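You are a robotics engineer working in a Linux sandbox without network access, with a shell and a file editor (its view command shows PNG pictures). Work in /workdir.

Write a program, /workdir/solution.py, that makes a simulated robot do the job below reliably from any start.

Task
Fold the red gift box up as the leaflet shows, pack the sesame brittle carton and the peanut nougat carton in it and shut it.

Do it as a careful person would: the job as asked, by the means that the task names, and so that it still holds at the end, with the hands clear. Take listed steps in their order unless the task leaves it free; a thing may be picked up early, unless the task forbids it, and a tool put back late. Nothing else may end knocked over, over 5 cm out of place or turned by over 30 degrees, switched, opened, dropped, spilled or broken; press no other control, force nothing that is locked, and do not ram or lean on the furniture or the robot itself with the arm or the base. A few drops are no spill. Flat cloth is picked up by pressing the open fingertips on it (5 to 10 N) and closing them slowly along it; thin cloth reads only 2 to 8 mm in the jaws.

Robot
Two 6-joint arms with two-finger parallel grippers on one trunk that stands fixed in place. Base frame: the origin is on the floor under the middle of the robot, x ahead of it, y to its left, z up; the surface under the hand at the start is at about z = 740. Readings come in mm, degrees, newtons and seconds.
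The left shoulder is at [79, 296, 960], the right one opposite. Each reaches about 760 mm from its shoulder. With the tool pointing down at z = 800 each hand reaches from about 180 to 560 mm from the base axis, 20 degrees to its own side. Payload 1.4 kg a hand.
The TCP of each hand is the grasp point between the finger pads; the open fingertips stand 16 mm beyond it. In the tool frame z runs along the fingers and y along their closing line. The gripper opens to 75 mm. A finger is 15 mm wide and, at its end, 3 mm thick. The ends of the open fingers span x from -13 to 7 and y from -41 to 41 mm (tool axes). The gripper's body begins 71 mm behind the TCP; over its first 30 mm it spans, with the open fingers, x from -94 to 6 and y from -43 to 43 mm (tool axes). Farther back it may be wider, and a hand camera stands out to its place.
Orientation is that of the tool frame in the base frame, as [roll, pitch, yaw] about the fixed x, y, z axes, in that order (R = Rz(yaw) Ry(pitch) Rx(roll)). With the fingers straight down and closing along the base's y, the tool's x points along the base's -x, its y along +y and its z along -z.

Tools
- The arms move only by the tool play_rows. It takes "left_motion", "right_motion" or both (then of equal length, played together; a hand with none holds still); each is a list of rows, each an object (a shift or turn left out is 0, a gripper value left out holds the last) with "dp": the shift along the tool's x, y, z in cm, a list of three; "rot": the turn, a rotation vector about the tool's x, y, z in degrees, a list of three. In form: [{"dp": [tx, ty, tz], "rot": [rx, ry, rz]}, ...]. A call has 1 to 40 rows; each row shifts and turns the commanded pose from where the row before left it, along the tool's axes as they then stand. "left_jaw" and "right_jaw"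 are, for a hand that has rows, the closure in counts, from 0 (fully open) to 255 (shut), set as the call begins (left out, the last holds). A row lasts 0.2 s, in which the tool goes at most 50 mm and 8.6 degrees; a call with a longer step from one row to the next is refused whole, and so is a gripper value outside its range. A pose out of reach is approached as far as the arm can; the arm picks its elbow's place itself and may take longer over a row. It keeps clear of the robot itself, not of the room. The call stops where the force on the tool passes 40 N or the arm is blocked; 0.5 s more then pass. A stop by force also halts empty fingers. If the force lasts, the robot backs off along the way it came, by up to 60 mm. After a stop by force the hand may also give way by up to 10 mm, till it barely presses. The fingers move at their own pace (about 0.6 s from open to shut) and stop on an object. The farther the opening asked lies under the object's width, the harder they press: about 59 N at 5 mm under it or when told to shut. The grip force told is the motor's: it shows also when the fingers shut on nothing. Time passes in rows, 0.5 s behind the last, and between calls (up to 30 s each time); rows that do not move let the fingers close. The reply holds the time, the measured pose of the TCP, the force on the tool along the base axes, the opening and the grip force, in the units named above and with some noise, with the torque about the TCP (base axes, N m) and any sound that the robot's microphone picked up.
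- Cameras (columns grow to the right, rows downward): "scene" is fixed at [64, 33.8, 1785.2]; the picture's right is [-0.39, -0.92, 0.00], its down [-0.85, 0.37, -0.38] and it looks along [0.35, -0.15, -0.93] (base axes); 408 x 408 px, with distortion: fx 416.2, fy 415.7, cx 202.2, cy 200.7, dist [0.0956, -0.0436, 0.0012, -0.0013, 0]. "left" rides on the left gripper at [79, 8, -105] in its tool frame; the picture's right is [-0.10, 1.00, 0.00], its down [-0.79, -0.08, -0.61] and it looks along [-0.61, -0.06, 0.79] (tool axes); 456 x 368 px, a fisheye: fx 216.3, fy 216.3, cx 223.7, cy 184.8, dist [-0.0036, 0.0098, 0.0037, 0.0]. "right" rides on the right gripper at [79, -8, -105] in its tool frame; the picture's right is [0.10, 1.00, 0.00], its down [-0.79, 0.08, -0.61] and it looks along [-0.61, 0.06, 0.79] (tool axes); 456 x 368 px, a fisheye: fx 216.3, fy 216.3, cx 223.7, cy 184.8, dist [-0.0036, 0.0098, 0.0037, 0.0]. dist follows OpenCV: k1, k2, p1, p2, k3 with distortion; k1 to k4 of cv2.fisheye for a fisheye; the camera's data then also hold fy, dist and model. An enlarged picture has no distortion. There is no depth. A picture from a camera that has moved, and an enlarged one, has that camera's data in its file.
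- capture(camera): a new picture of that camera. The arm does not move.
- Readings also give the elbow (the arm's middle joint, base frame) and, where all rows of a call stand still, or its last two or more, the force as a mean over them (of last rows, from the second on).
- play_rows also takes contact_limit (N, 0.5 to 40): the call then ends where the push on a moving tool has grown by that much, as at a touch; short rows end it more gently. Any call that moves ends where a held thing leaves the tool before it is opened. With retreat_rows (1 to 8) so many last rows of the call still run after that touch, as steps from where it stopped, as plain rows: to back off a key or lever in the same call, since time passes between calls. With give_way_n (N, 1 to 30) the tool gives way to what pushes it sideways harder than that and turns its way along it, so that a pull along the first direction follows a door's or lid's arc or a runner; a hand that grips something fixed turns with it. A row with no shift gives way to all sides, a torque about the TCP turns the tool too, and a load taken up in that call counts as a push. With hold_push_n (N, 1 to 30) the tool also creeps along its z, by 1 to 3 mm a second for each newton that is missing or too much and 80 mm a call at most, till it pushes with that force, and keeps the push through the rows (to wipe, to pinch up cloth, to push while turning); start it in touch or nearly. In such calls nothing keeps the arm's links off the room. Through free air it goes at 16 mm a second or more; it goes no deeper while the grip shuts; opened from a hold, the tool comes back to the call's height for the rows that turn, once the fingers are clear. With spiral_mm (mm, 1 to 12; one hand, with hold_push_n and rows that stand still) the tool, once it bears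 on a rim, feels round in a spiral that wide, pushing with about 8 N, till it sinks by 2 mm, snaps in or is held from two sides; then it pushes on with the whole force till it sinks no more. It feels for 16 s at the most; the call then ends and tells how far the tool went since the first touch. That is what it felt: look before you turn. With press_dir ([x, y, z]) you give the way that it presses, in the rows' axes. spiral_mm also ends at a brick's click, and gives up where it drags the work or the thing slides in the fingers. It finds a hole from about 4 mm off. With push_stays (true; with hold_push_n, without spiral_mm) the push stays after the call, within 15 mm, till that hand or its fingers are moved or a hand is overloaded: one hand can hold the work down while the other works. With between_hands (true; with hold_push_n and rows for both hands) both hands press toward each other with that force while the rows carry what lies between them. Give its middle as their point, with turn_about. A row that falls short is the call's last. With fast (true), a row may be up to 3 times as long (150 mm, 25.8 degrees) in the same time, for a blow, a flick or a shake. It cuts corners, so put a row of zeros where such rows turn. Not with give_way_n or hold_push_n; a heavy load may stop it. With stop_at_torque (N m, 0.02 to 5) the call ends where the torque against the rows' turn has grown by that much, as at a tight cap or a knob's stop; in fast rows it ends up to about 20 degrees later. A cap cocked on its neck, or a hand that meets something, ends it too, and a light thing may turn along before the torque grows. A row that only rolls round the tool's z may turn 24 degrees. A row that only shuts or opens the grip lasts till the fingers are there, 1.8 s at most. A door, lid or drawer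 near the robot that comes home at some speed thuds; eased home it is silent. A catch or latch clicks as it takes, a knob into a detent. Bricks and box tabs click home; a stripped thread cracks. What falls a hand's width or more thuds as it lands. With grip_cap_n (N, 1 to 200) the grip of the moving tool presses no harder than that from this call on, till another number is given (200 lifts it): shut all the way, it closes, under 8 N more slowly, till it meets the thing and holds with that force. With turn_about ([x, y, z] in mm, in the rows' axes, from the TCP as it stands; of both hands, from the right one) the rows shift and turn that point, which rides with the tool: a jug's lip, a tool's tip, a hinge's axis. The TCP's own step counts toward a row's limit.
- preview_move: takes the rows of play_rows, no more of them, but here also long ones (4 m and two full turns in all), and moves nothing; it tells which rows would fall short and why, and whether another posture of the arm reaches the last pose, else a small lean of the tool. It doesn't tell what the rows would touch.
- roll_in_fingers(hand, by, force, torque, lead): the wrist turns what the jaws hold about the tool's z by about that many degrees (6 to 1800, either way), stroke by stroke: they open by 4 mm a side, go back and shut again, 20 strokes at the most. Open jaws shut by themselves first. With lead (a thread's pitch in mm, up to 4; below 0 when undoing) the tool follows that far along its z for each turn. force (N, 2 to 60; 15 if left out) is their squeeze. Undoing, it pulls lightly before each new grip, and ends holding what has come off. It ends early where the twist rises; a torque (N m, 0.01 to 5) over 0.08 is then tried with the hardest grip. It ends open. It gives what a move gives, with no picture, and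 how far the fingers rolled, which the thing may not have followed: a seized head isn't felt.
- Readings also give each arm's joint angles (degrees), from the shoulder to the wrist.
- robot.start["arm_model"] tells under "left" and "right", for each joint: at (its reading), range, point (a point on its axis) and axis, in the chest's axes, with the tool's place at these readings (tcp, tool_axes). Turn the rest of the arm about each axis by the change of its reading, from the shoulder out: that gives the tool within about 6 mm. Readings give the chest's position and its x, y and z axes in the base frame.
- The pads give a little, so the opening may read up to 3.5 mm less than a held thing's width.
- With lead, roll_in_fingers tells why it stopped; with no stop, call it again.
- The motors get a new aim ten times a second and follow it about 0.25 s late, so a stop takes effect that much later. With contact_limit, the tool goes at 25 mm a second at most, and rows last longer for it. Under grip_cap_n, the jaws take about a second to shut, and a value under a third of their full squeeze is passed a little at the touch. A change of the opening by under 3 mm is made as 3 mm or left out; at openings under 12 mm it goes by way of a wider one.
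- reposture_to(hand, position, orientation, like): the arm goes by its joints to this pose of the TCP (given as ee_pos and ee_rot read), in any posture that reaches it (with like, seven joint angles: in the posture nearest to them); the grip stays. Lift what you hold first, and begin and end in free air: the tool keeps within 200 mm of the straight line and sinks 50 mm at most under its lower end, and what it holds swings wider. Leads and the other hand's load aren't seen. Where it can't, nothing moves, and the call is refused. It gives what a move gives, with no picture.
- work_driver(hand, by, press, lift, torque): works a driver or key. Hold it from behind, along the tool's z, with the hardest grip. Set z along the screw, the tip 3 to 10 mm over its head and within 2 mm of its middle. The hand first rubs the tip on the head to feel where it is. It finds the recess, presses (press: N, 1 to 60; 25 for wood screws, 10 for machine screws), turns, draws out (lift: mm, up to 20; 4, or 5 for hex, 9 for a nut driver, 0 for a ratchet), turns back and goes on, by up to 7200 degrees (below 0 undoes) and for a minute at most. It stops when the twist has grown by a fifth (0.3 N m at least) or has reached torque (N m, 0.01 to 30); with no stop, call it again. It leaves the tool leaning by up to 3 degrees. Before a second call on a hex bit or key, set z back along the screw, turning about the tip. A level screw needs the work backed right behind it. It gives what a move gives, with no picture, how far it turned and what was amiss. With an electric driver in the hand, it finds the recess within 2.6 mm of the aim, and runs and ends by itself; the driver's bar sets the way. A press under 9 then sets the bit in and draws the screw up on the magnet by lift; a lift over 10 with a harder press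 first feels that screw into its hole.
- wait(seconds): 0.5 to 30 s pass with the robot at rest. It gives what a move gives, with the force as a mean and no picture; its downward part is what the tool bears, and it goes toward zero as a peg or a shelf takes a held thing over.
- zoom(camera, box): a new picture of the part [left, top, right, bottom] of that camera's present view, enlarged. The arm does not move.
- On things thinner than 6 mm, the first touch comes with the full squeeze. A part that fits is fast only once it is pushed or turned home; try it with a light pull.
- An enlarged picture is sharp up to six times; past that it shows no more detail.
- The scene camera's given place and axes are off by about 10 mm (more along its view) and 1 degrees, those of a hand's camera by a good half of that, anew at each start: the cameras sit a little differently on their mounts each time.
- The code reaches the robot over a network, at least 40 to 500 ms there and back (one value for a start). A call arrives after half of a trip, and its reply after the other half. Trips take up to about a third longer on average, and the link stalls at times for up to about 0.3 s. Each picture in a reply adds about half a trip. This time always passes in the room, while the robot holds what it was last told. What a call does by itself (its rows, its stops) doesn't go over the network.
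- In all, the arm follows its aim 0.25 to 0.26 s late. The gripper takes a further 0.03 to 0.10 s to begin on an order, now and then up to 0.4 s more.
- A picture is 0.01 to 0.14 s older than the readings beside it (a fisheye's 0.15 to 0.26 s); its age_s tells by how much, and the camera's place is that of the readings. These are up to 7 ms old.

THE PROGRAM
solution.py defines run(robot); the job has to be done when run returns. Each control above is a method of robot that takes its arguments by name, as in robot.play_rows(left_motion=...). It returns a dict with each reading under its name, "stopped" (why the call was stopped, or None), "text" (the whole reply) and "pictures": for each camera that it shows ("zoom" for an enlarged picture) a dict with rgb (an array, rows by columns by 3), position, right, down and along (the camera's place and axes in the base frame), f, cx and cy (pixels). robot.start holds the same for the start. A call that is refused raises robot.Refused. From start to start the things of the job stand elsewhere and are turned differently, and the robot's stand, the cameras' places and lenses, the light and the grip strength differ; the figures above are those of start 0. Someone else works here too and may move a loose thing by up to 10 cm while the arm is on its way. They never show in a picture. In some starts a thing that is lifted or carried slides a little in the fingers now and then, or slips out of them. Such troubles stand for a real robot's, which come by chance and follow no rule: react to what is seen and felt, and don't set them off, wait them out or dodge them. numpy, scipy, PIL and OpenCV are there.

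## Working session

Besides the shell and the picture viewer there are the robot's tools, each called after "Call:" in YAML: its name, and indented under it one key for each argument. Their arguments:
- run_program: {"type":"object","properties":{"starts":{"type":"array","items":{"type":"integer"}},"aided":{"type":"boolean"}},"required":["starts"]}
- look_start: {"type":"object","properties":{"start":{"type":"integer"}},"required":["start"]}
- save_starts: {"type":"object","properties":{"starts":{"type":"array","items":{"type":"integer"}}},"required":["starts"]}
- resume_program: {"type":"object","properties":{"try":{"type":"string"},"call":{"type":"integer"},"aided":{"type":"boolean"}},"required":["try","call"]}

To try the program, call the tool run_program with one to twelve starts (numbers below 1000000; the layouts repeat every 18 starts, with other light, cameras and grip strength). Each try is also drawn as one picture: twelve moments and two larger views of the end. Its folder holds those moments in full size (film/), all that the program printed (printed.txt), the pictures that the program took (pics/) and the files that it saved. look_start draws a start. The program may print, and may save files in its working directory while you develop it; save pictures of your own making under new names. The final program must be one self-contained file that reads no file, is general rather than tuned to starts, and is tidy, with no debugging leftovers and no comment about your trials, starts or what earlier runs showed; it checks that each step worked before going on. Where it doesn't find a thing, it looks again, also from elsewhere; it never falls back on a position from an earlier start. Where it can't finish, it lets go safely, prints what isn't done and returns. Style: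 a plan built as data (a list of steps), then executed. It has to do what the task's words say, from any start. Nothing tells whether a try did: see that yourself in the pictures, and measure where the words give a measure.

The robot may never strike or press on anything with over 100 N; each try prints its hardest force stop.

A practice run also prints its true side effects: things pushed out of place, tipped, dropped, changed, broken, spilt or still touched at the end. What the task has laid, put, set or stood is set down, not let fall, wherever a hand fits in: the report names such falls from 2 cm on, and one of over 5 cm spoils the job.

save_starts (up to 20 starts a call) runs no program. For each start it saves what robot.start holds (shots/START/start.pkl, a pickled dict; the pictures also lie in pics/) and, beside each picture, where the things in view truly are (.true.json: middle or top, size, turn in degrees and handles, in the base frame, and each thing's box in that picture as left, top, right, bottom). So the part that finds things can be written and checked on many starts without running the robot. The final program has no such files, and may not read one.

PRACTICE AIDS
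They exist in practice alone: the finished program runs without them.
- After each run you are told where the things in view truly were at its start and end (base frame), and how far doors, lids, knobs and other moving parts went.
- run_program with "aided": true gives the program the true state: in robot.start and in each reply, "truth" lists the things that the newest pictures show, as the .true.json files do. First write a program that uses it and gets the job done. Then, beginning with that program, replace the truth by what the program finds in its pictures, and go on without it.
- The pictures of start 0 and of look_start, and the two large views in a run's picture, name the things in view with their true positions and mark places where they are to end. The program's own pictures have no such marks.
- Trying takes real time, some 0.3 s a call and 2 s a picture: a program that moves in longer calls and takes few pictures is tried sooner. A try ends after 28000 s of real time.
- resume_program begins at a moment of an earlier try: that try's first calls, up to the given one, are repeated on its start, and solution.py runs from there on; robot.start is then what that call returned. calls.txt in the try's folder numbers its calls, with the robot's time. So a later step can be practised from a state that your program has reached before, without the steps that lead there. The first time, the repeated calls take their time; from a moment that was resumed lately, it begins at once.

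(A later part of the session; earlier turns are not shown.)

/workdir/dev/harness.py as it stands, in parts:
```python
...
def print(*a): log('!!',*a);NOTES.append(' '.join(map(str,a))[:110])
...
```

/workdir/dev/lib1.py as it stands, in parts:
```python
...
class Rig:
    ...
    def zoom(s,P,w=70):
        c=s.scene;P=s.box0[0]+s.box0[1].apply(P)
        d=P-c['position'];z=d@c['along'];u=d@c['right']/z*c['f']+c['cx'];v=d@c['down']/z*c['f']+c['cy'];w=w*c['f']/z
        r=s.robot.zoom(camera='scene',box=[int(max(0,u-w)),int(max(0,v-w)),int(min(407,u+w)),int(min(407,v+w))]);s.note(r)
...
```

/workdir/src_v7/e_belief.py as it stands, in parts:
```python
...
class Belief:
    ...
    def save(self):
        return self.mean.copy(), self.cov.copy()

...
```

Call:
run_program:
  starts: [5005,5009,1010]
  aided: true

```text
start 5005: the program ran to its end; ended at 1086 s after 568 calls; force stops 0; side effects: none; picture: runs/090_start5005/film.png
truly, at the start (base frame, mm): red gift box middle [292.0, -57.0, 741.0], turned -81.0 degrees; sesame brittle carton middle [280.0, 253.0, 749.0], turned -171.0 degrees; red gift box inside top [296.0, -56.0, 742.0], turned -81.0 degrees; peanut nougat carton middle [453.0, 182.0, 749.0], turned -118.0 degrees; red gift box left inner wall middle [265.0, 110.0, 741.0], turned to 0.0 degrees (shut 90.0, open 0.0); red gift box left wall top middle [270.0, 80.0, 741.0], turned to 0.0 degrees (shut 90.0, open 0.0); red gift box left back ear middle [356.0, 54.0, 741.0], turned to 0.0 degrees (shut 90.0, open 0.0); red gift box left lid wing middle [440.0, 60.0, 741.0], turned to 0.0 degrees (shut 90.0, open 0.0); green round plug middle [392.0, 368.0, 746.0], turned -90.0 degrees; red gift box left outer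 wall middle [275.0, 49.0, 741.0], turned to -0.0 degrees (shut 90.0, open 0.0); red gift box front wall middle [211.0, -70.0, 741.0], turned to 0.0 degrees (shut 90.0, open 0.0); red gift box right front ear middle [228.0, -168.0, 741.0], turned to -0.0 degrees (shut 90.0, open 0.0); red gift box right outer wall middle [309.0, -163.0, 741.0], turned to -0.0 degrees (shut 90.0, open 0.0); green lead middle [272.0, 390.0, 742.0]; red gift box right wall top middle [314.0, -194.0, 741.0], turned to 0.0 degrees (shut 90.0, open 0.0); green flat plug middle [391.0, 412.0, 745.0], turned -90.0 degrees
truly, at the end (base frame, mm): red gift box middle [379.0, -2.0, 741.0], turned -89.0 degrees; sesame brittle carton middle [412.0, -4.0, 751.0], turned 91.0 degrees; red gift box inside top [383.0, -1.0, 742.0], turned -89.0 degrees; peanut nougat carton middle [356.0, -2.0, 751.0], turned 91.0 degrees; red gift box right lid wing middle [429.0, -83.0, 855.0], turned to 55.9 degrees (shut 90.0, open 0.0); red gift box left lid wing middle [427.0, 82.0, 855.0], turned to 55.3 degrees (shut 90.0, open 0.0); red gift box right wall top middle [381.0, -78.0, 799.0], turned to 87.8 degrees (shut 90.0, open 0.0); red gift box left wall top middle [378.0, 75.0, 799.0], turned to 88.0 degrees (shut 90.0, open 0.0); red gift box right outer wall middle [381.0, -80.0, 770.0], turned to 89.6 degrees (shut 90.0, open 0.0); red gift box left outer wall middle [378.0, 77.0, 770.0], turned to 89.5 degrees (shut 90.0, open 0.0); red gift box right inner wall middle [380.0, -75.0, 771.0], turned to 92.1 degrees (shut 90.0, open 0.0); red gift box left inner wall middle [378.0, 72.0, 771.0], turned to 91.5 degrees (shut 90.0, open 0.0); red gift box left back ear middle [408.0, 75.0, 768.0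], turned to 89.5 degrees (shut 90.0, open 0.0); red gift box lid middle [445.0, -1.0, 850.0], turned to -14.2 degrees (shut 90.0, open 0.0); red gift box front wall middle [326.0, -2.0, 770.0], turned to 89.4 degrees (shut 90.0, open 0.0); red gift box tuck flap middle [464.0, 0.0, 926.0], turned to 0.3 degrees (shut 90.0, open 0.0)
truly, parts that move: red gift box left inner wall turns from 90 (shut) to 0 (open) degrees: 0 at the start, -0.2 to 109.5 on the way, 91.5 at the end; red gift box left wall top turns from 90 (shut) to 0 (open) degrees: 0 at the start, -0.5 to 100.4 on the way, 88 at the end; red gift box left back ear turns from 90 (shut) to 0 (open) degrees: 0 at the start, -53.5 to 161.9 on the way, 89.5 at the end; red gift box left lid wing turns from 90 (shut) to 0 (open) degrees: 0 at the start, -0.8 to 107.2 on the way, 55.3 at the end; red gift box left outer wall turns from 90 (shut) to 0 (open) degrees: -0 at the start, -0.2 to 90.5 on the way, 89.5 at the end; red gift box front wall turns from 90 (shut) to 0 (open) degrees: 0 at the start, 0 to 145.5 on the way, 89.4 at the end; red gift box right front ear turns from 90 (shut) to 0 (open) degrees: -0 at the start, -9.1 to 159.9 on the way, 89.5 at the end; red gift box right outer wall turns from 90 (shut) to 0 (open) degrees: -0 at the start, -1.8 to 90.5 on the way, 89.6 at the end
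OK step 17 t=1086 real=1417

start 5009: the program ran to its end; ended at 917 s after 495 calls; force stops 0; side effects: none; picture: runs/090_start5009/film.png
truly, at the start (base frame, mm): red gift box middle [349.0, -106.0, 741.0], turned -79.0 degrees; sesame brittle carton middle [383.0, 131.0, 750.0], turned -133.0 degrees; red gift box inside top [353.0, -106.0, 742.0], turned -79.0 degrees; peanut nougat carton middle [559.0, 124.0, 749.0], turned 86.0 degrees; purple lead middle [372.0, 450.0, 742.0]; purple flat plug middle [491.0, 472.0, 745.0], turned -90.0 degrees; red gift box front wall middle [269.0, -123.0, 741.0], turned to -0.0 degrees (shut 90.0, open 0.0); purple round plug middle [492.0, 428.0, 746.0], turned -90.0 degrees; green lead middle [372.0, 340.0, 742.0]; red gift box right front ear middle [290.0, -220.0, 741.0], turned to -0.0 degrees (shut 90.0, open 0.0); red gift box right outer wall middle [371.0, -212.0, 741.0], turned to -0.0 degrees (shut 90.0, open 0.0); red gift box left front ear middle [250.0, -25.0, 741.0], turned to -0.0 degrees (shut 90.0, open 0.0); red gift box right wall top middle [377.0, -243.0, 741.0], turned to -0.0 degrees (shut 90.0, open 0.0); red gift box back wall middle [430.0, -90.0, 741.0], turned to 0.0 degrees (shut 90.0, open 0.0); green flat plug middle [491.0, 362.0, 745.0], turned -90.0 degrees; red gift box left outer wall middle [328.0, -1.0, 741.0], turned to -0.0 degrees (shut 90.0, open 0.0)
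truly, at the end (base frame, mm): red gift box middle [357.0, -4.0, 741.0], turned -86.0 degrees; sesame brittle carton middle [389.0, -1.0, 751.0], turned 93.0 degrees; red gift box inside top [361.0, -4.0, 742.0], turned -86.0 degrees; peanut nougat carton middle [337.0, -3.0, 751.0], turned 93.0 degrees; red gift box left lid wing middle [402.0, 82.0, 855.0], turned to 53.0 degrees (shut 90.0, open 0.0); red gift box right lid wing middle [411.0, -83.0, 856.0], turned to 56.6 degrees (shut 90.0, open 0.0); red gift box left wall top middle [352.0, 72.0, 799.0], turned to 88.0 degrees (shut 90.0, open 0.0); red gift box right wall top middle [362.0, -80.0, 799.0], turned to 87.9 degrees (shut 90.0, open 0.0); red gift box left outer wall middle [352.0, 74.0, 770.0], turned to 89.5 degrees (shut 90.0, open 0.0); red gift box right outer wall middle [362.0, -82.0, 770.0], turned to 89.6 degrees (shut 90.0, open 0.0); red gift box left inner wall middle [352.0, 69.0, 771.0], turned to 91.5 degrees (shut 90.0, open 0.0); red gift box right inner wall middle [362.0, -78.0, 771.0], turned to 92.0 degrees (shut 90.0, open 0.0); red gift box left back ear middle [382.0, 74.0, 768.0], turned to 89.5 degrees (shut 90.0, open 0.0); red gift box lid middle [423.0, 0.0, 850.0], turned to -15.4 degrees (shut 90.0, open 0.0); red gift box front wall middle [303.0, -7.0, 770.0], turned to 89.4 degrees (shut 90.0, open 0.0); red gift box tuck flap middle [443.0, 1.0, 925.0], turned to 0.4 degrees (shut 90.0, open 0.0)
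truly, parts that move: red gift box front wall turns from 90 (shut) to 0 (open) degrees: -0 at the start, -0 to 145.2 on the way, 89.4 at the end; red gift box right front ear turns from 90 (shut) to 0 (open) degrees: -0 at the start, -8.5 to 159.9 on the way, 89.5 at the end; red gift box right outer wall turns from 90 (shut) to 0 (open) degrees: -0 at the start, -2.7 to 90.5 on the way, 89.6 at the end; red gift box left front ear turns from 90 (shut) to 0 (open) degrees: -0 at the start, -8.5 to 161 on the way, 89.5 at the end; red gift box right wall top turns from 90 (shut) to 0 (open) degrees: -0 at the start, -0.4 to 103.4 on the way, 87.9 at the end; red gift box back wall turns from 90 (shut) to 0 (open) degrees: 0 at the start, -0.3 to 91.4 on the way, 89.3 at the end; red gift box left outer wall turns from 90 (shut) to 0 (open) degrees: -0 at the start, -0.4 to 90.5 on the way, 89.5 at the end; red gift box right inner wall turns from 90 (shut) to 0 (open) degrees: -0 at the start, -0 to 109.6 on the way, 92 at the end
OK step 17 t=916 real=1168

start 1010: the program ran to its end; ended at 986 s after 560 calls; force stops 0; side effects: none; picture: runs/090_start1010/film.png
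truly, at the start (base frame, mm): red gift box middle [433.0, -195.0, 741.0], turned -114.0 degrees; sesame brittle carton middle [371.0, 37.0, 749.0], turned -6.0 degrees; red gift box inside top [436.0, -197.0, 742.0], turned -114.0 degrees; peanut nougat carton middle [554.0, 164.0, 749.0], turned 149.0 degrees; red gift box front wall middle [358.0, -162.0, 741.0], turned to 0.0 degrees (shut 90.0, open 0.0); red gift box right front ear middle [319.0, -253.0, 741.0], turned to -0.0 degrees (shut 90.0, open 0.0); purple lead middle [422.0, 400.0, 742.0]; red gift box right outer wall middle [389.0, -294.0, 741.0], turned to -0.0 degrees (shut 90.0, open 0.0); red gift box right wall top middle [376.0, -322.0, 741.0], turned to 0.0 degrees (shut 90.0, open 0.0); red gift box left front ear middle [399.0, -72.0, 741.0], turned to -0.0 degrees (shut 90.0, open 0.0); red gift box right inner wall middle [364.0, -351.0, 741.0], turned to 0.0 degrees (shut 90.0, open 0.0); red gift box left outer wall middle [476.0, -97.0, 741.0], turned to -0.0 degrees (shut 90.0, open 0.0); red gift box back wall middle [508.0, -229.0, 741.0], turned to -0.0 degrees (shut 90.0, open 0.0); red gift box right back ear middle [466.0, -319.0, 741.0], turned to 0.0 degrees (shut 90.0, open 0.0); purple flat plug middle [541.0, 422.0, 745.0], turned -90.0 degrees; green lead middle [422.0, 290.0, 742.0]
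truly, at the end (base frame, mm): red gift box middle [355.0, -6.0, 741.0], turned -90.0 degrees; sesame brittle carton middle [383.0, 5.0, 751.0], turned 88.0 degrees; peanut nougat carton middle [338.0, -5.0, 751.0], turned 93.0 degrees; red gift box left lid wing middle [406.0, 76.0, 856.0], turned to 55.9 degrees (shut 90.0, open 0.0); red gift box left wall top middle [355.0, 70.0, 799.0], turned to 86.9 degrees (shut 90.0, open 0.0); red gift box right lid wing middle [405.0, -88.0, 856.0], turned to 56.9 degrees (shut 90.0, open 0.0); red gift box right wall top middle [354.0, -82.0, 799.0], turned to 88.0 degrees (shut 90.0, open 0.0); red gift box left front ear middle [325.0, 70.0, 768.0], turned to 89.5 degrees (shut 90.0, open 0.0); red gift box left outer wall middle [355.0, 73.0, 770.0], turned to 89.6 degrees (shut 90.0, open 0.0); red gift box left inner wall middle [355.0, 68.0, 771.0], turned to 92.7 degrees (shut 90.0, open 0.0); red gift box right outer wall middle [354.0, -84.0, 770.0], turned to 89.6 degrees (shut 90.0, open 0.0); red gift box right inner wall middle [354.0, -80.0, 771.0], turned to 91.8 degrees (shut 90.0, open 0.0); red gift box lid middle [422.0, -6.0, 849.0], turned to -16.4 degrees (shut 90.0, open 0.0); red gift box front wall middle [301.0, -6.0, 770.0], turned to 89.8 degrees (shut 90.0, open 0.0); red gift box tuck flap middle [443.0, -6.0, 925.0], turned to 0.4 degrees (shut 90.0, open 0.0); red gift box back wall middle [408.0, -6.0, 770.0], turned to 90.4 degrees (shut 90.0, open 0.0)
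truly, parts that move: red gift box front wall turns from 90 (shut) to 0 (open) degrees: 0 at the start, 0 to 144.3 on the way, 89.8 at the end; red gift box right front ear turns from 90 (shut) to 0 (open) degrees: -0 at the start, -6.9 to 159.9 on the way, 89.5 at the end; red gift box right outer wall turns from 90 (shut) to 0 (open) degrees: -0 at the start, -2.4 to 90.5 on the way, 89.6 at the end; red gift box right wall top turns from 90 (shut) to 0 (open) degrees: 0 at the start, -0.3 to 103.1 on the way, 88 at the end; red gift box left front ear turns from 90 (shut) to 0 (open) degrees: -0 at the start, -6.9 to 161.9 on the way, 89.5 at the end; red gift box right inner wall turns from 90 (shut) to 0 (open) degrees: 0 at the start, 0 to 107.7 on the way, 91.8 at the end; red gift box left outer wall turns from 90 (shut) to 0 (open) degrees: -0 at the start, -0.4 to 90.5 on the way, 89.6 at the end; red gift box back wall turns from 90 (shut) to 0 (open) degrees: -0 at the start, -0.3 to 92.1 on the way, 90.4 at the end
OK step 17 t=986 real=1305
```

```bash
cd /workdir; cat > solution.py <<'E'
def run(robot):
    print(robot.start.get('text','')[:900])
    seen={}
    for cam in ('scene','left','right'):
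        r=robot.capture(camera=cam)
        for t in r.get('truth',[]): seen[t['name']]=t
    for n,t in seen.items():
        if n in('red gift box','red gift box lid','red gift box left lid wing') or 'carton' in n: print(n,t['centre'],t['yaw'],t['tilt'],t.get('now'))
E
```

```text
(no output)
```

Call:
resume_program:
  try: "089_start5005"
  call: 506
  aided: true

```text
start 5005: the program crashed; ended at 993 s after 3 calls; force stops 0; side effects: gift brittle is still touched; gift box front is still touched; gift box right dust is still touched; picture: runs/091_start5005/film.png
truly, at the start (base frame, mm): red gift box middle [292.0, -57.0, 741.0], turned -81.0 degrees; sesame brittle carton middle [280.0, 253.0, 749.0], turned -171.0 degrees; red gift box inside top [296.0, -56.0, 742.0], turned -81.0 degrees; peanut nougat carton middle [453.0, 182.0, 749.0], turned -118.0 degrees; red gift box left inner wall middle [265.0, 110.0, 741.0], turned to 0.0 degrees (shut 90.0, open 0.0); red gift box left wall top middle [270.0, 80.0, 741.0], turned to 0.0 degrees (shut 90.0, open 0.0); red gift box left back ear middle [356.0, 54.0, 741.0], turned to 0.0 degrees (shut 90.0, open 0.0); red gift box left lid wing middle [440.0, 60.0, 741.0], turned to 0.0 degrees (shut 90.0, open 0.0); green round plug middle [392.0, 368.0, 746.0], turned -90.0 degrees; red gift box left outer wall middle [275.0, 49.0, 741.0], turned to -0.0 degrees (shut 90.0, open 0.0); red gift box front wall middle [211.0, -70.0, 741.0], turned to 0.0 degrees (shut 90.0, open 0.0); red gift box right front ear middle [228.0, -168.0, 741.0], turned to -0.0 degrees (shut 90.0, open 0.0); red gift box right outer wall middle [309.0, -163.0, 741.0], turned to -0.0 degrees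 (shut 90.0, open 0.0); green lead middle [272.0, 390.0, 742.0]; red gift box right wall top middle [314.0, -194.0, 741.0], turned to 0.0 degrees (shut 90.0, open 0.0); green flat plug middle [391.0, 412.0, 745.0], turned -90.0 degrees
truly, at the end (base frame, mm): red gift box middle [375.0, -11.0, 763.0], turned -89.0 degrees; sesame brittle carton middle [404.0, -27.0, 803.0], turned 90.0 degrees; red gift box inside top [379.0, -11.0, 762.0], turned -89.0 degrees; red gift box back wall middle [437.0, -10.0, 767.0], turned to 88.1 degrees (shut 90.0, open 0.0); red gift box front wall middle [339.0, -12.0, 812.0], turned to 89.6 degrees (shut 90.0, open 0.0); red gift box right wall top middle [401.0, -87.0, 816.0], turned to 88.3 degrees (shut 90.0, open 0.0); red gift box right inner wall middle [389.0, -85.0, 790.0], turned to 92.1 degrees (shut 90.0, open 0.0); red gift box lid middle [457.0, -10.0, 845.0], turned to 19.4 degrees (shut 90.0, open 0.0); red gift box right outer wall middle [389.0, -90.0, 790.0], turned to 89.6 degrees (shut 90.0, open 0.0); red gift box right lid wing middle [440.0, -91.0, 848.0], turned to 60.4 degrees (shut 90.0, open 0.0); red gift box left wall top middle [398.0, 65.0, 816.0], turned to 87.8 degrees (shut 90.0, open 0.0); red gift box left inner wall middle [386.0, 63.0, 790.0], turned to 92.1 degrees (shut 90.0, open 0.0); red gift box left outer wall middle [386.0, 67.0, 790.0], turned to 89.5 degrees (shut 90.0, open 0.0); red gift box left front ear middle [358.0, 64.0, 801.0], turned to 89.5 degrees (shut 90.0, open 0.0); red gift box left lid wing middle [455.0, 82.0, 846.0], turned to -0.3 degrees (shut 90.0, open 0.0); red gift box tuck flap middle [466.0, -10.0, 922.0], turned to 0.4 degrees (shut 90.0, open 0.0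)
truly, parts that move: red gift box left inner wall turns from 90 (shut) to 0 (open) degrees: 0 at the start, -0.1 to 104.7 on the way, 92.1 at the end; red gift box left wall top turns from 90 (shut) to 0 (open) degrees: 0 at the start, -0.5 to 103.2 on the way, 87.8 at the end; red gift box left back ear turns from 90 (shut) to 0 (open) degrees: 0 at the start, -50.4 to 159.5 on the way, 89.5 at the end; red gift box left lid wing turns from 90 (shut) to 0 (open) degrees: 0 at the start, -0.3 to 0.1 on the way, -0.3 at the end; red gift box left outer wall turns from 90 (shut) to 0 (open) degrees: -0 at the start, -0.6 to 90.5 on the way, 89.5 at the end; red gift box front wall turns from 90 (shut) to 0 (open) degrees: 0 at the start, 0 to 146.7 on the way, 89.6 at the end; red gift box right front ear turns from 90 (shut) to 0 (open) degrees: -0 at the start, -11.6 to 161 on the way, 89.5 at the end; red gift box right outer wall turns from 90 (shut) to 0 (open) degrees: -0 at the start, -0.6 to 90.5 on the way, 89.6 at the end
clock: 991.9
left_ee_pos: [387.1, -46.6, 821.7]
left_ee_rot: [157.0, 11.3, 88.2]
left_force: [-0.4, -0.2, 4.1]
left_ft_torque: [-0.21, 0.0, -0.01]
left_opening: 37.0
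left_grip_force: 16.8
left_joint angles: [53.8, 39.8, 0.0, 90.8, 26.3, 101.3, -38.0]
left_elbow: [171.9, 147.3, 1163.0]
right_ee_pos: [313.4, -273.6, 942.1]
right_ee_rot: [172.6, 7.4, -163.7]
right_force: [-1.5, -0.5, -0.3]
right_ft_torque: [0.03, -0.06, 0.0]
right_opening: 75.1
right_grip_force: 0.0
right_joint angles: [2.4, 1.1, 0.0, 111.6, 61.9, 81.0, -14.0]
right_elbow: [85.1, -298.9, 1224.0]
left joints allow a turn about the tool's z of: [80.0, -160.0]
chest position: [-0.0, -0.2, 960.1]
chest axes: [[1.0, 0.0, 0.0001], [0.0, 1.0, 0.0], [-0.0001, 0.0, 1.0]]
red gift box [375.0, -11.0, 763.0] -89.0 25 None
sesame brittle carton [404.0, -27.0, 803.0] 90.0 19 None
peanut nougat carton [519.0, 223.0, 749.0] 149.0 0 None
Traceback (most recent call last):
  File "solution.py", line 8, in run
    if n in('red gift box','red gift box lid','red gift box left lid wing') or 'carton' in n: print(n,t['centre'],t['yaw'],t['tilt'],t.get('now'))
                                                                                                                  ~^^^^^^^
KeyError: 'yaw'
```

```bash
cd /workdir; ls runs/091_start5005/pics runs/091_start5005/film; python3 - <<'E'
from PIL import Image
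import glob
fs=sorted(glob.glob('/workdir/runs/091_start5005/pics/*.png'))[-3:]
print(fs)
im=Image.new('RGB',(456*2*2,368*2*2))
for i,f in enumerate(fs):
    p=Image.open(f); p=p.resize((p.width*2,p.height*2),Image.LANCZOS).crop((0,0,912,736)); im.paste(p,((i%2)*912,(i//2)*736))
im.save('/tmp/a.png')
E
```

```text
runs/091_start5005/film:
00_0s.png
01_38s.png
02_80s.png
03_116s.png
04_178s.png
05_258s.png
06_320s.png
07_446s.png
08_629s.png
09_788s.png
10_926s.png
11_993s.png

runs/091_start5005/pics:
562_scene.json
562_scene.png
563_left.json
563_left.png
564_right.json
564_right.png
['/workdir/runs/091_start5005/pics/562_scene.png', '/workdir/runs/091_start5005/pics/563_left.png', '/workdir/runs/091_start5005/pics/564_right.png']
```

View /tmp/a.png

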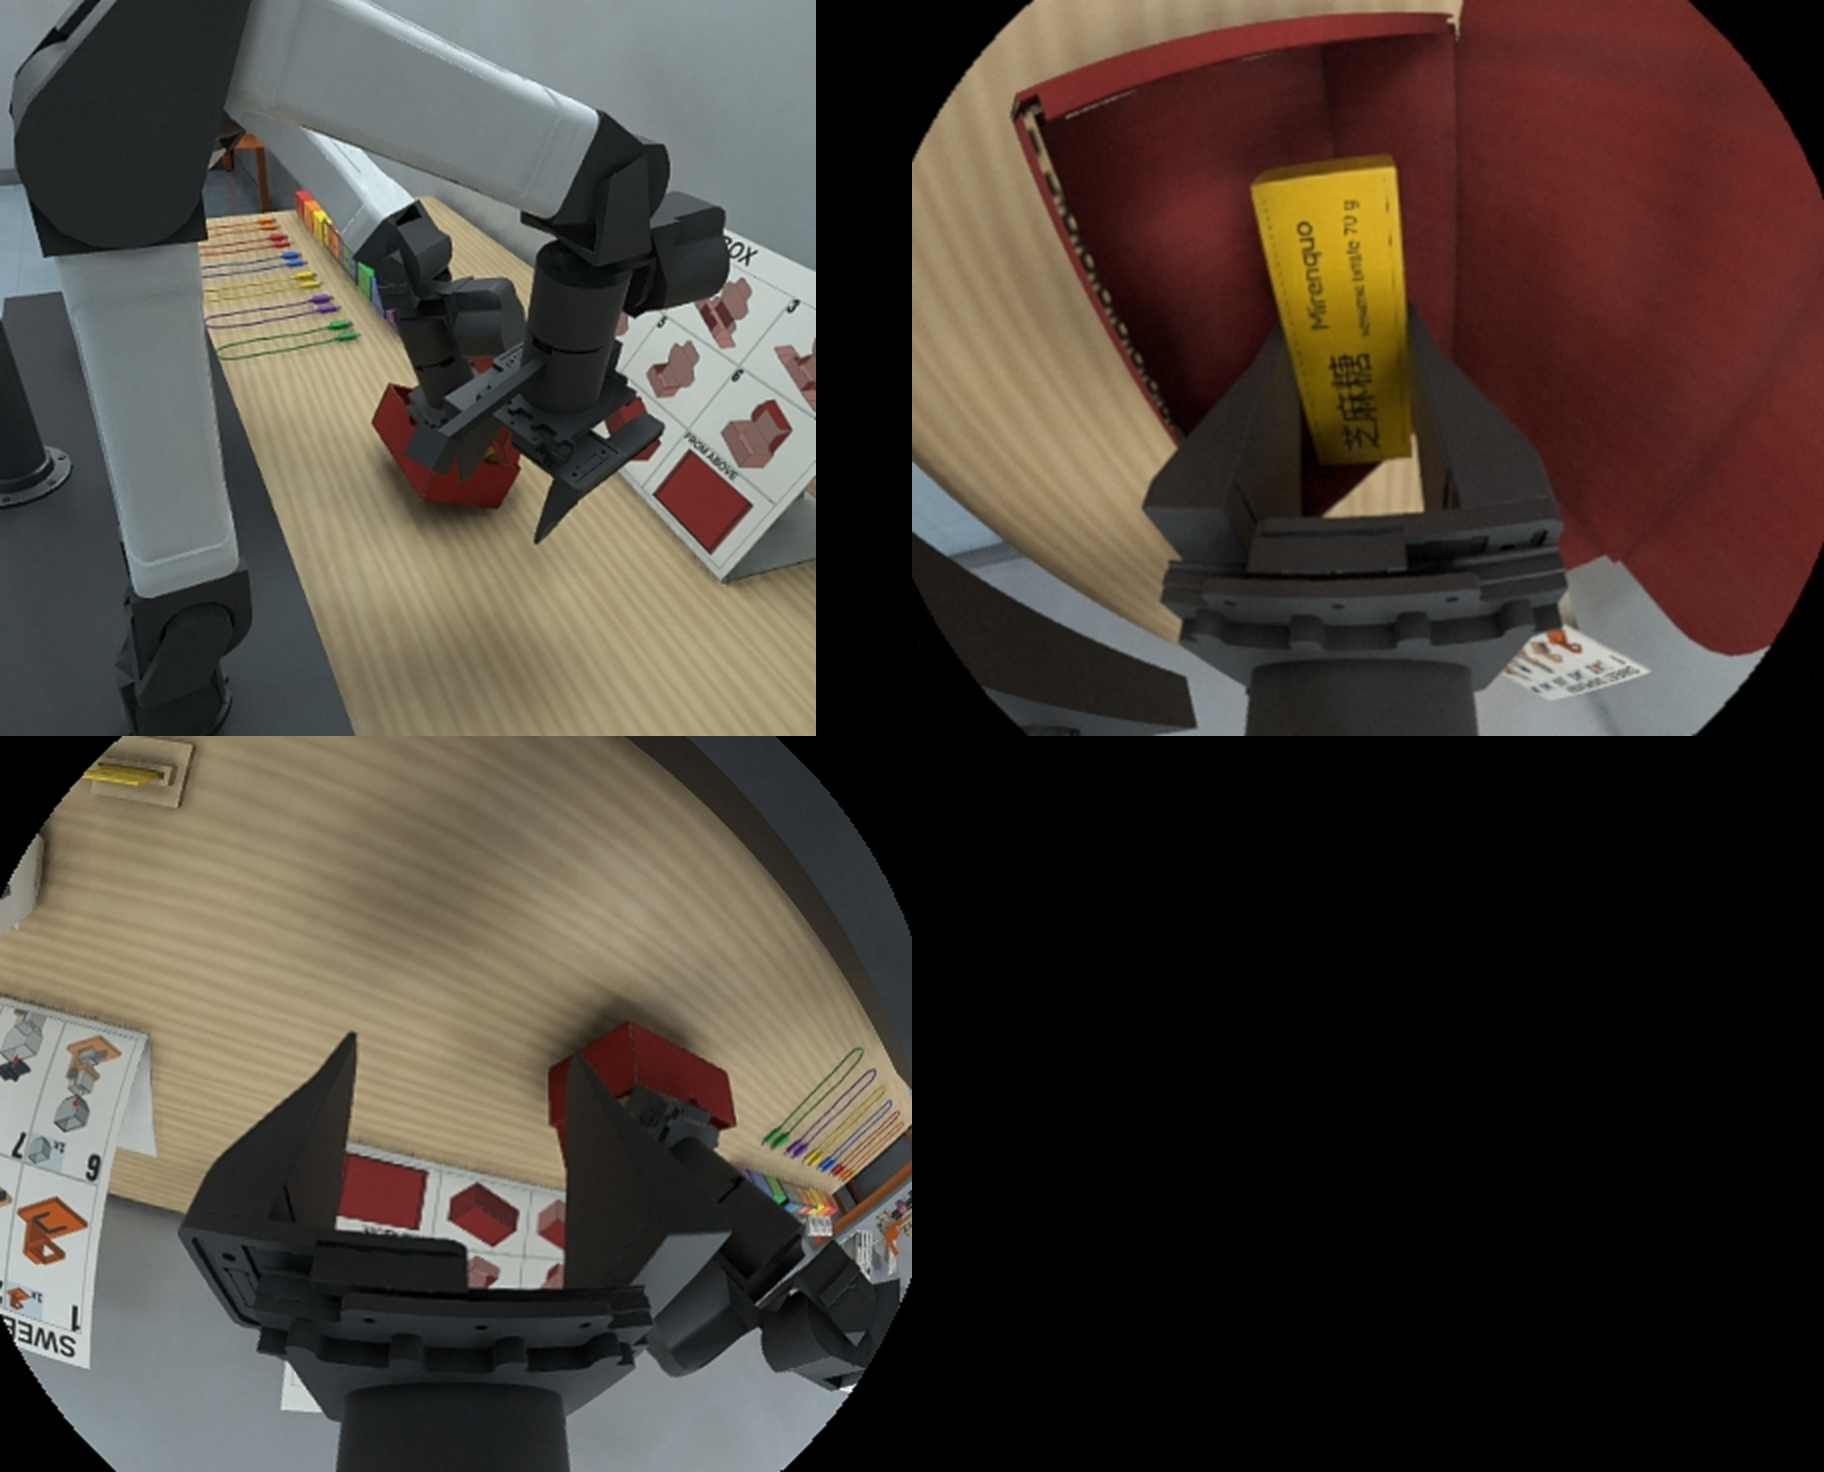

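```bash
cd /workdir; awk '/STEP 14/{f=1} /STEP 17/{f=0} f' runs/090_start5005/log.txt | tail -42 | cut -c1-170; for r in runs/084_* runs/085_* runs/087_* runs/080_*; do echo -n "$r "; awk '/STEP 15/{f=1} /STEP 17/{f=0} f' $r/log.txt | grep -E "look" | head -1 | grep -oE "(check_unmoved|arrange).*" | sed -e 's/check_unmoved:[0-9]*<pack:[0-9]*//' ; done
```

```text
 507  959   mv take:1384<pack:1866  l[-228  -63  150] d[-1  0 -2] F[ 0 -4 -2] o74.7  
 508  961   mv take:1387<pack:1866  l[-294  -76  108] d[-1 -1 -4] F[0 0 0] o62.5  
 509  961   carton take:1388<pack:1866 sesame 1 (array([286.5, 296.4, 179.6]), np.float64(18.0)) ([302.0, 295.0, 749.0], 180.0, 0)
 510  963   mv take:1387<pack:1866  l[-295  -77   48] d[ 0 -2 -1] F[0 0 2] o62.5  
 511  963   carton take:1388<pack:1866 sesame 1 (array([287.7, 295.9, 179.4]), np.float64(18.0)) ([302.0, 295.0, 749.0], 180.0, 0)
 512  965   mv take:1399<pack:1866  l[-294  -76   35] d[ 0 -4 -2] F[ 0 -3  2] o62.5  
 513  967   mv take:1400<pack:1866  l[-294  -76    7] d[ 0 -2 -3] F[0 0 1] o62.5  
 514  970   mv take:1402<pack:1866  l[-294  -76    7] d[-1 -4 -3] F[-1  1  3] o37.4 g18  
 515  971   mv carry:1412<take:1406  l[-294  -76   36] d[-1 -2  0] F[-1  1 -3] o37.4 g18  
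 516  976   mv carry:1412<pack:1875  l[-205  -25   90] d[ 1 -2  0] F[1 4 0] o37.4 g18  
 517  976   look check_unmoved:1276<pack:1876 r 0.82 [363.3   0.2 270.4] (380 0 -90) lid=-18/-20 rw=20
 518  981   mv carry:1412<pack:1877  l[ 0 27 43] d[-2 -3 -4] F[ 1 -1  0] o37.4 g18  
 519  982   mv carry:1412<set_down:1419  l[ 0 27 23] d[-2 -2 -2] F[0 0 0] o37.4 g17  
 520  984   mv carry:1412<set_down:1420  l[ 0 27 15] d[-2 -2 -1] F[-1  0  0] o37.4 g17  
 521  986   mv set_down:1422<pack:1878  l[ 0 27 15] d[-2 -2 -2] F[-2 -1  2] o48.1  
 522  988   mv set_down:1423<pack:1878  l[  0  -5 103] d[0 1 0] F[-2 -2  1] o48.1  
 523  990   mv set_down:1424<pack:1878  l[  0  -5 103] d[-1  1  0] F[ 0 -2  1] o75.1  
 524  990   carton find_carton:1303<set_down:1425 sesame 1 (array([387.5,  -2. ,  90.1]), np.float64(18.0)) ([403.0, -2.0, 751.0], 90.0, 0)
 525  994   mv watch:1238  l[-150  -40  150] d[ 0 -1  0] F[1 1 1] o75.1 r[150 -40 150] d[-1  0  1] F[0 3 1] o75.1  
 529  996   look  lr 0.91 [363.7   1.7 270. ] (380 0 -90) lid=-18 rw=18/17
 529  996 STEP 16 pack the peanut nougat carton
 530 1000   mv make_way:1195<take:1383  r[262 -64 190] d[ 0  0 -4] F[-1 -4 -2] o75.1  
 531 1003   mv take:1384<pack:1866  l[-228  -63  150] d[ 0 -2 -3] F[ 1  1 -1] o75.1  
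 532 1006   mv take:1387<pack:1866  l[-223  138  108] d[ 1 -1  0] F[ 0 -2 -2] o62.9  
 533 1006   carton take:1388<pack:1866 peanut 1 (array([500.4, 227.3, 150. ]), np.float64(18.0)) ([517.0, 226.0, 749.0], 149.0, 0)
 534 1008   mv take:1387<pack:1866  l[-225  137   48] d[-1  0  0] F[0 0 1] o62.9  
 535 1008   carton take:1388<pack:1866 peanut 1 (array([500.7, 227.4, 149.7]), np.float64(18.0)) ([517.0, 226.0, 749.0], 149.0, 0)
 536 1010   mv take:1399<pack:1866  l[-225  138   35] d[-2  0 -1] F[1 1 0] o62.9  
 537 1011   mv take:1400<pack:1866  l[-225  138    7] d[-1  1  0] F[0 0 0] o62.9  
 538 1014   mv take:1402<pack:1866  l[-225  138    7] d[-1 -1 -3] F[ 0 -1  2] o37.0 g17  
 539 1016   mv carry:1412<take:1406  l[-225  138   36] d[-2 -5 -6] F[ 0 -2 -2] o37.0 g17  
 540 1020   mv carry:1412<pack:1875  l[-205  -25   90] d[ 0 -2 -1] F[ 1  3 -2] o37.0 g17  
 541 1020   look check_unmoved:1276<pack:1876 r 0.83 [364.4   0.5 270.2] (380 0 -90) lid=-18/-20 rw=18
 542 1025   mv carry:1412<pack:1877  l[  0 -23  43] d[-2 -1 -3] F[0 0 1] o37.0 g17  
 543 1026   mv carry:1412<set_down:1419  l[  0 -23  20] d[-1 -1 -4] F[1 2 0] o37.0 g18  
 544 1028   mv carry:1412<set_down:1420  l[  0 -23  12] d[-1 -2 -1] F[-2  0  1] o37.0 g17  
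 545 1029   mv set_down:1422<pack:1878  l[  0 -23  12] d[-1 -2 -3] F[-2  0  2] o48.1  
 546 1032   mv set_down:1423<pack:1878  l[  0  -5 103] d[-1 -2  0] F[ 2  0 -1] o48.1  
 547 1034   mv set_down:1424<pack:1878  l[  0  -5 103] d[-2 -3  0] F[-1  0 -1] o75.1  
 548 1034   carton find_carton:1303<set_down:1425 peanut 1 (array([335.9,  -4.5,  92.8]), np.float64(18.0)) ([353.0, 0.0, 751.0], 91.0, 0)
 549 1038   mv watch:1238  l[-150  -40  150] d[ 1 -2  2] F[1 2 1] o75.1 r[150 -40 150] d[1 0 1] F[-1  2 -1] o75.1  
 553 1039   look  lr 0.91 [360.3   2.2 271.1] (377 0 -89) lid=-18 rw=17/17
runs/084_start1008  r 0.77 [348.6  -7.6 270.7]  lid=-21 rw=19
runs/084_start1009  r 0.89 [362.7  -4.9 270.1]  lid=-17 rw=21
runs/084_start1010  l 0.92 [378.1   6.1 267.3]  lid=-21 rw=20
runs/084_start1011  r 0.87 [366.9  -4.1 270.4]  lid=-13 rw=18
runs/084_start1012  r 0.91 [362.9  -5.1 269.4]  lid=-21 rw=20
runs/084_start1013  r 0.85 [353.1  -4.4 269.9]  lid=-19 rw=20
runs/084_start1014  l 0.98 [358.7 -10.3 268.4]  lid=-19 rw=20
runs/084_start1015  r 0.78 [350.3  -8.  267.8]  lid=-20 rw=21
runs/084_start1016  r 0.91 [362.8  -4.  269.8]  lid=-19 rw=19
runs/084_start1017  r 0.85 [359.5  -1.7 269.8]  lid=-21 rw=19
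runs/084_start1018  r 0.97 [352.9  -9.9 270.1]  lid=-20 rw=18
runs/084_start1024  r 0.89 [358.  -12.4 270.3]  lid=-15 rw=19
runs/085_start2000  l 0.83 [355.3  -5.1 268.6]  lid=-20 rw=21
runs/085_start2005  r 0.77 [358.  -15.5 270.4]  lid=-20 rw=21
runs/085_start2008  r 0.86 [358.6 -11.2 268.4]  lid=-20 rw=19
runs/085_start2009 arrange:1528 lr 0.93 [363.1   0.9 270.2]  lid=-18 rw=19
runs/085_start2010  r 0.82 [356.2  -3.4 270.2]  lid=-20 rw=19
runs/085_start2011  l 0.80 [360.6   1.3 269.5]  lid=-20 rw=19
runs/085_start2012 arrange:1528 lr 0.92 [364.5  -2.  269.9]  lid=-20 rw=19
runs/085_start2013  l 0.82 [359.3  -8.  268.7]  lid=-19 rw=21
runs/085_start2014  r 0.88 [360.8  -4.7 270.6]  lid=-18 rw=20
runs/085_start2015  r 0.94 [357.7 -10.5 268.8]  lid=-19 rw=18
runs/085_start2017 runs/085_start2019  r 0.85 [356.9  -3.4 269.6]  lid=-15 rw=18
runs/087_start3000  r 0.84 [354.4  -2.  269.5]  lid=-21 rw=21
runs/087_start3001  l 0.85 [358.6  -3.6 268.9]  lid=-18 rw=21
runs/087_start3002  r 0.80 [351.9  -1.4 270.1]  lid=-20 rw=20
runs/087_start3003  l 0.82 [353.7  -5.3 269.8]  lid=-20 rw=20
runs/087_start3004  r 0.80 [363.9 -12.4 268.7]  lid=-16 rw=18
runs/087_start3005  r 0.85 [356.9 -14.9 269.1]  lid=-21 rw=20
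runs/087_start3006  r 0.76 [359.2  -5.9 270.9]  lid=-20 rw=20
runs/087_start3007  r 0.89 [362.8  -1.5 269.6]  lid=-13 rw=19
runs/087_start3008  l 0.95 [356.2  -4.6 270.5]  lid=-20 rw=21
runs/087_start3009  r 0.77 [364.7  -0.9 270.2]  lid=-12 rw=20
runs/087_start3010  r 0.85 [366.5 -11.6 268.4]  lid=-19 rw=21
runs/087_start3011  r 0.97 [352.9  -8.3 268.7]  lid=-20 rw=19
runs/080_start100003  r 0.81 [362.8  -5.8 269.6] (374 -6 -91) lid=-19/-20 rw=18/18
runs/080_start123456  r 0.80 [355.6  -4.6 269.4] (359 -2 -91) lid=-19/-21 rw=18/18
runs/080_start200007  l 0.86 [356.6   2.5 270.6] (362 5 -89) lid=-19/-21 rw=18/18
runs/080_start300011  r 0.91 [360.2 -18.5 268.4] (363 -15 -92) lid=-18/-21 rw=17/17
runs/080_start400019  r 0.86 [353.8 -13.6 269.7] (356 -11 -91) lid=-19/-22 rw=17/18
runs/080_start500023  r 0.84 [364.9  -1.3 269.8] (381 -4 -91) lid=-18/-20 rw=19/19
runs/080_start600029  r 0.83 [359.1  -7.5 269.5] (363 -5 -90) lid=-19 rw=17/18
runs/080_start654321  r 0.84 [361.3  -6.1 269.8] (368 -2 -90) lid=-18/-20 rw=20/21
runs/080_start700031  l 0.83 [359.8   3.5 270.2] (370 2 -90) lid=-20/-23 rw=19/19
runs/080_start777777  l 0.82 [355.8  -7.5 270.3] (365 -5 -90) lid=-20/-23 rw=18/17
runs/080_start800044 runs/080_start900058  r 0.96 [367.   -6.1 269.6] (363 -6 -91) lid=-18/-20 rw=21/22
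```

```bash
cd /workdir; cat src/b_blank.py | head -120; grep -n "def tool" -A12 src/*.py; grep -n "TIP =" src/*.py
```

```text
# ---------------------------------------------------------------- the blank

CARD = 1.6


def blank_panels():
    """name: (parent, point on its crease, axis of its crease, outline), on the flat blank."""
    def rect(x0, x1, y0, y1):
        return [(x0, y0), (x1, y0), (x1, y1), (x0, y1)]

    def mirrored(points, sx, sy=1):
        return [(sx * x, sy * y) for x, y in points]

    ear = [(76, 55.9), (121, 55.9), (124.9, 59.8), (124.9, 94), (100.4, 108.3), (76, 110)]
    wing = [(70, 113.2), (77, 114.2), (86, 118), (94.4, 124.2), (103, 133.2), (119.7, 157.5), (119.7, 194), (70, 211.8)]
    tuck = [(66, 216.4), (66, 247.5), (64.2, 255.6), (59.3, 262.8), (52.3, 267.6), (44, 269.3)]
    inner = [(141, -51.2), (197, -48.2), (197, 48.2), (141, 51.2)]
    panels = {'floor': (None, None, None, rect(-78, 78, -53.5, 53.5)),
              'front': ('floor', (0, -53.5), (-1, 0), rect(-76, 76, -111.8, -53.5)),
              'back': ('floor', (0, 53.5), (1, 0), rect(-76, 76, 53.5, 111.6)),
              'lid': ('back', (0, 111.6), (1, 0), rect(-70.3, 70.3, 111.6, 216.4)),
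              'tuck': ('lid', (0, 216.4), (1, 0), tuck + mirrored(tuck[::-1], -1))}
    for side, s in (('left', -1), ('right', 1)):
        axis = (0, -s)
        panels[side + ' outer'] = ('floor', (s * 78, 0), axis, mirrored(rect(78, 136.2, -54.3, 54.3), s))
        panels[side + ' top'] = (side + ' outer', (s * 136.2, 0), axis, mirrored(rect(136.2, 141, -51.3, 51.3), s))
        panels[side + ' inner'] = (side + ' top', (s * 141, 0), axis, mirrored(inner, s))
        panels[side + ' front ear'] = ('front', (s * 76, 0), axis, mirrored(ear, s, -1))
        panels[side + ' back ear'] = ('back', (s * 76, 0), axis, mirrored(ear, s))
        panels[side + ' wing'] = ('lid', (s * 70, 0), axis, mirrored(wing, s))
    return panels


def anticlockwise(points):
    p = np.array(points, float)
    q = np.roll(p, -1, 0)
    return p if (p[:, 0] * q[:, 1] - p[:, 1] * q[:, 0]).sum() > 0 else p[::-1]


def within(outline, points):
    """Which points lie within a convex outline that runs anticlockwise."""
    side = np.roll(outline, -1, 0) - outline
    out = np.c_[side[:, 1], -side[:, 0]]
    return (points @ out.T - (outline * out).sum(1)).max(1) <= 0


PANELS = blank_panels()
NAMES = list(PANELS)
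FOLDS = NAMES[1:]
FOLD_RANGES = np.array([{'lid': (-70, 100), 'ear': (-35, 110), 'outer': (-12, 94), 'top': (-8, 96)}.get(fold.split()[-1], (-12, 110))
                        for fold in FOLDS])
OUTLINES = [anticlockwise(PANELS[name][3]) for name in NAMES]


def carried_by():
    """1 where the panel (row) moves with the fold (column)."""
    table = np.zeros((len(NAMES), len(FOLDS)))
    for row, name in enumerate(NAMES):
        while name != 'floor':
            table[row, FOLDS.index(name)] = 1
            name = PANELS[name][0]
    return table


def edge_samples(gap=4.0):
    """Rows of panel number, place and direction along all straight edges of the blank."""
    rows = []
    for i, outline in enumerate(OUTLINES):
        for a, b in zip(outline, np.roll(outline, -1, 0)):
            length, d = np.linalg.norm(b - a), unit(b - a)
            count = max(1, int((length - 3) / gap))
            for u in (np.arange(count) + 0.5) / count:
                p = a + d * (1.5 + u * (length - 3))
                notch = NAMES[i] == 'front' and p[1] < -111 and abs(p[0]) < 13
                tab = abs(p[0]) > 196 and 16 < abs(p[1]) < 41
                if not notch and not tab:
                    rows.append((i, *p, *d))
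    return np.array(rows)


def ring(corners, gap=16.0):
    """An outline with points at most gap apart, so that it bends with a lens."""
    return np.vstack([np.linspace(a, b, int(np.linalg.norm(b - a) / gap) + 1, endpoint=False)
                      for a, b in zip(corners, np.roll(corners, -1, 0))])


CARRIED = carried_by()
EDGES = edge_samples()
RINGS = [ring(outline) for outline in OUTLINES]


class Shape:
    """The blank in the box frame with its creases at the given angles."""

    def __init__(self, angles):
        self.rot, self.shift, self.pivot, self.axis = [np.eye(3)], [np.zeros(3)], [], []
        for name, angle in zip(FOLDS, angles):
            parent, at, axis, _ = PANELS[name]
            rot, shift = self.rot[NAMES.index(parent)], self.shift[NAMES.index(parent)]
            at, axis = vec(at, CARD / 2), vec(axis, 0)
            fold = turn(axis, angle)
            self.rot.append(rot @ fold)
            self.shift.append(shift + rot @ (at - fold @ at))
            self.pivot.append(shift + rot @ at)
            self.axis.append(rot @ axis)
        self.rot, self.shift, self.pivot, self.axis = map(np.array, (self.rot, self.shift, self.pivot, self.axis))

    def place(self, name, point):
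        """Where a point of the flat blank has got to with its panel."""
        i = NAMES.index(name)
        return self.rot[i] @ vec(point) + self.shift[i]

    def normal(self, name):
        """The way that a panel's inner face looks."""
        return self.rot[NAMES.index(name)][:, 2]

    def rings(self):
        return [points @ rot[:, :2].T + shift + rot[:, 2] * CARD / 2
                for points, rot, shift in zip(RINGS, self.rot, self.shift)]

src/a_head.py:58:def tool(heading, lean_x=0.0, lean_y=0.0):
src/a_head.py-59-    """Fingers down with the camera toward heading, then the wrist leaned toward x and y."""
src/a_head.py-60-    return matrix([-lean_y, lean_x, 0]) @ turn(UP, heading) @ np.diag([1.0, -1.0, -1.0])
src/a_head.py-61-
src/a_head.py-62-
src/d_arm.py:3:TIP = np.array([1.0, 0.0, 16.0])                            # end of the shut fingers, in the tool frame
```

```bash
cd /workdir; cat > solution.py <<'E'
import numpy as np
from scipy.spatial.transform import Rotation as R
def look(robot,pos,target):
    z=np.array(target,float)-pos;z/=np.linalg.norm(z)
    r=robot.capture(camera='right')
def run(robot):
    robot.zoom(camera='scene',box=[170,150,290,270])
    for pos,rot in (([400,-290,880],[180,-10,-100]),([470,-270,880],[180,-10,-70]),([440,-260,960],[180,0,-80])):
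        # camera looks back toward the fingers: point the tool's -x toward the box
        try:
            robot.reposture_to(hand='right',position=pos,orientation=rot)
        except robot.Refused as e: print(e);continue
        r=robot.capture(camera='right')
        for t in r.get('truth',[]):
            if t['name'] in('red gift box','red gift box lid','red gift box right lid wing'): print(t['name'],t['centre'],t.get('tilt'),t.get('now'))
E
```

```text
(no output)
```

Call:
resume_program:
  try: "089_start5005"
  call: 506
  aided: true

```text
start 5005: the program ran to its end; ended at 997 s after 7 calls; force stops 0; side effects: gift brittle is still touched; gift box front is still touched; gift box right dust is still touched; picture: runs/092_start5005/film.png
truly, at the start (base frame, mm): red gift box middle [292.0, -57.0, 741.0], turned -81.0 degrees; sesame brittle carton middle [280.0, 253.0, 749.0], turned -171.0 degrees; red gift box inside top [296.0, -56.0, 742.0], turned -81.0 degrees; peanut nougat carton middle [453.0, 182.0, 749.0], turned -118.0 degrees; red gift box left inner wall middle [265.0, 110.0, 741.0], turned to 0.0 degrees (shut 90.0, open 0.0); red gift box left wall top middle [270.0, 80.0, 741.0], turned to 0.0 degrees (shut 90.0, open 0.0); red gift box left back ear middle [356.0, 54.0, 741.0], turned to 0.0 degrees (shut 90.0, open 0.0); red gift box left lid wing middle [440.0, 60.0, 741.0], turned to 0.0 degrees (shut 90.0, open 0.0); green round plug middle [392.0, 368.0, 746.0], turned -90.0 degrees; red gift box left outer wall middle [275.0, 49.0, 741.0], turned to -0.0 degrees (shut 90.0, open 0.0); red gift box front wall middle [211.0, -70.0, 741.0], turned to 0.0 degrees (shut 90.0, open 0.0); red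 gift box right front ear middle [228.0, -168.0, 741.0], turned to -0.0 degrees (shut 90.0, open 0.0); red gift box right outer wall middle [309.0, -163.0, 741.0], turned to -0.0 degrees (shut 90.0, open 0.0); green lead middle [272.0, 390.0, 742.0]; red gift box right wall top middle [314.0, -194.0, 741.0], turned to 0.0 degrees (shut 90.0, open 0.0); green flat plug middle [391.0, 412.0, 745.0], turned -90.0 degrees
truly, at the end (base frame, mm): red gift box middle [375.0, -12.0, 763.0], turned -88.0 degrees; sesame brittle carton middle [404.0, -27.0, 802.0], turned 90.0 degrees; peanut nougat carton middle [519.0, 223.0, 749.0], turned 149.0 degrees; red gift box back wall middle [437.0, -10.0, 767.0], turned to 88.1 degrees (shut 90.0, open 0.0); red gift box right wall top middle [401.0, -87.0, 816.0], turned to 88.2 degrees (shut 90.0, open 0.0); red gift box front wall middle [338.0, -13.0, 812.0], turned to 89.7 degrees (shut 90.0, open 0.0); red gift box lid middle [456.0, -9.0, 845.0], turned to 19.7 degrees (shut 90.0, open 0.0); red gift box right outer wall middle [389.0, -90.0, 790.0], turned to 89.6 degrees (shut 90.0, open 0.0); red gift box right front ear middle [361.0, -88.0, 801.0], turned to 89.5 degrees (shut 90.0, open 0.0); red gift box right lid wing middle [440.0, -91.0, 848.0], turned to 60.1 degrees (shut 90.0, open 0.0); red gift box left wall top middle [397.0, 65.0, 816.0], turned to 87.8 degrees (shut 90.0, open 0.0); red gift box left inner wall middle [386.0, 62.0, 790.0], turned to 92.1 degrees (shut 90.0, open 0.0); red gift box left outer wall middle [385.0, 67.0, 790.0], turned to 89.5 degrees (shut 90.0, open 0.0); red gift box left lid wing middle [454.0, 82.0, 846.0], turned to -0.3 degrees (shut 90.0, open 0.0); red gift box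 tuck flap middle [466.0, -9.0, 922.0], turned to 0.4 degrees (shut 90.0, open 0.0); gift box leaflet middle [692.0, -65.0, 873.0], turned -93.0 degrees
truly, parts that move: red gift box left inner wall turns from 90 (shut) to 0 (open) degrees: 0 at the start, 0 to 92.1 on the way, 92.1 at the end; red gift box left wall top turns from 90 (shut) to 0 (open) degrees: 0 at the start, 0 to 87.8 on the way, 87.8 at the end; red gift box left back ear turns from 90 (shut) to 0 (open) degrees: 0 at the start, 0 to 0 on the way, 0 at the end; red gift box left lid wing turns from 90 (shut) to 0 (open) degrees: 0 at the start, -0.3 to 0 on the way, -0.3 at the end; red gift box left outer wall turns from 90 (shut) to 0 (open) degrees: -0 at the start, -0 to 89.5 on the way, 89.5 at the end; red gift box front wall turns from 90 (shut) to 0 (open) degrees: 0 at the start, 0 to 89.7 on the way, 89.7 at the end; red gift box right front ear turns from 90 (shut) to 0 (open) degrees: -0 at the start, -0 to 89.5 on the way, 89.5 at the end; red gift box right outer wall turns from 90 (shut) to 0 (open) degrees: -0 at the start, -0 to 89.6 on the way, 89.6 at the end
red gift box [375.0, -11.0, 763.0] 25 None
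red gift box lid [456.0, -10.0, 845.0] None 19.5
red gift box right lid wing [440.0, -91.0, 848.0] None 60.3
red gift box [375.0, -12.0, 763.0] 25 None
red gift box lid [456.0, -10.0, 845.0] None 19.6
red gift box right lid wing [440.0, -91.0, 848.0] None 60.2
red gift box [375.0, -12.0, 763.0] 25 None
red gift box lid [456.0, -9.0, 845.0] None 19.7
red gift box right lid wing [440.0, -91.0, 848.0] None 60.2
```

```bash
cd /workdir; python3 - <<'E'
from PIL import Image
import glob
fs=sorted(glob.glob('/workdir/runs/092_start5005/pics/*.png'))[-4:]
print(fs)
im=Image.new('RGB',(456*2*2,368*2*2))
for i,f in enumerate(fs):
    p=Image.open(f); s=2 if p.width<500 else 1;p=p.resize((p.width*s,p.height*s),Image.LANCZOS).crop((0,0,912,736)); im.paste(p,((i%2)*912,(i//2)*736))
im.save('/tmp/a.png')
E
```

```text
['/workdir/runs/092_start5005/pics/563_zoom.png', '/workdir/runs/092_start5005/pics/565_right.png', '/workdir/runs/092_start5005/pics/567_right.png', '/workdir/runs/092_start5005/pics/569_right.png']
```

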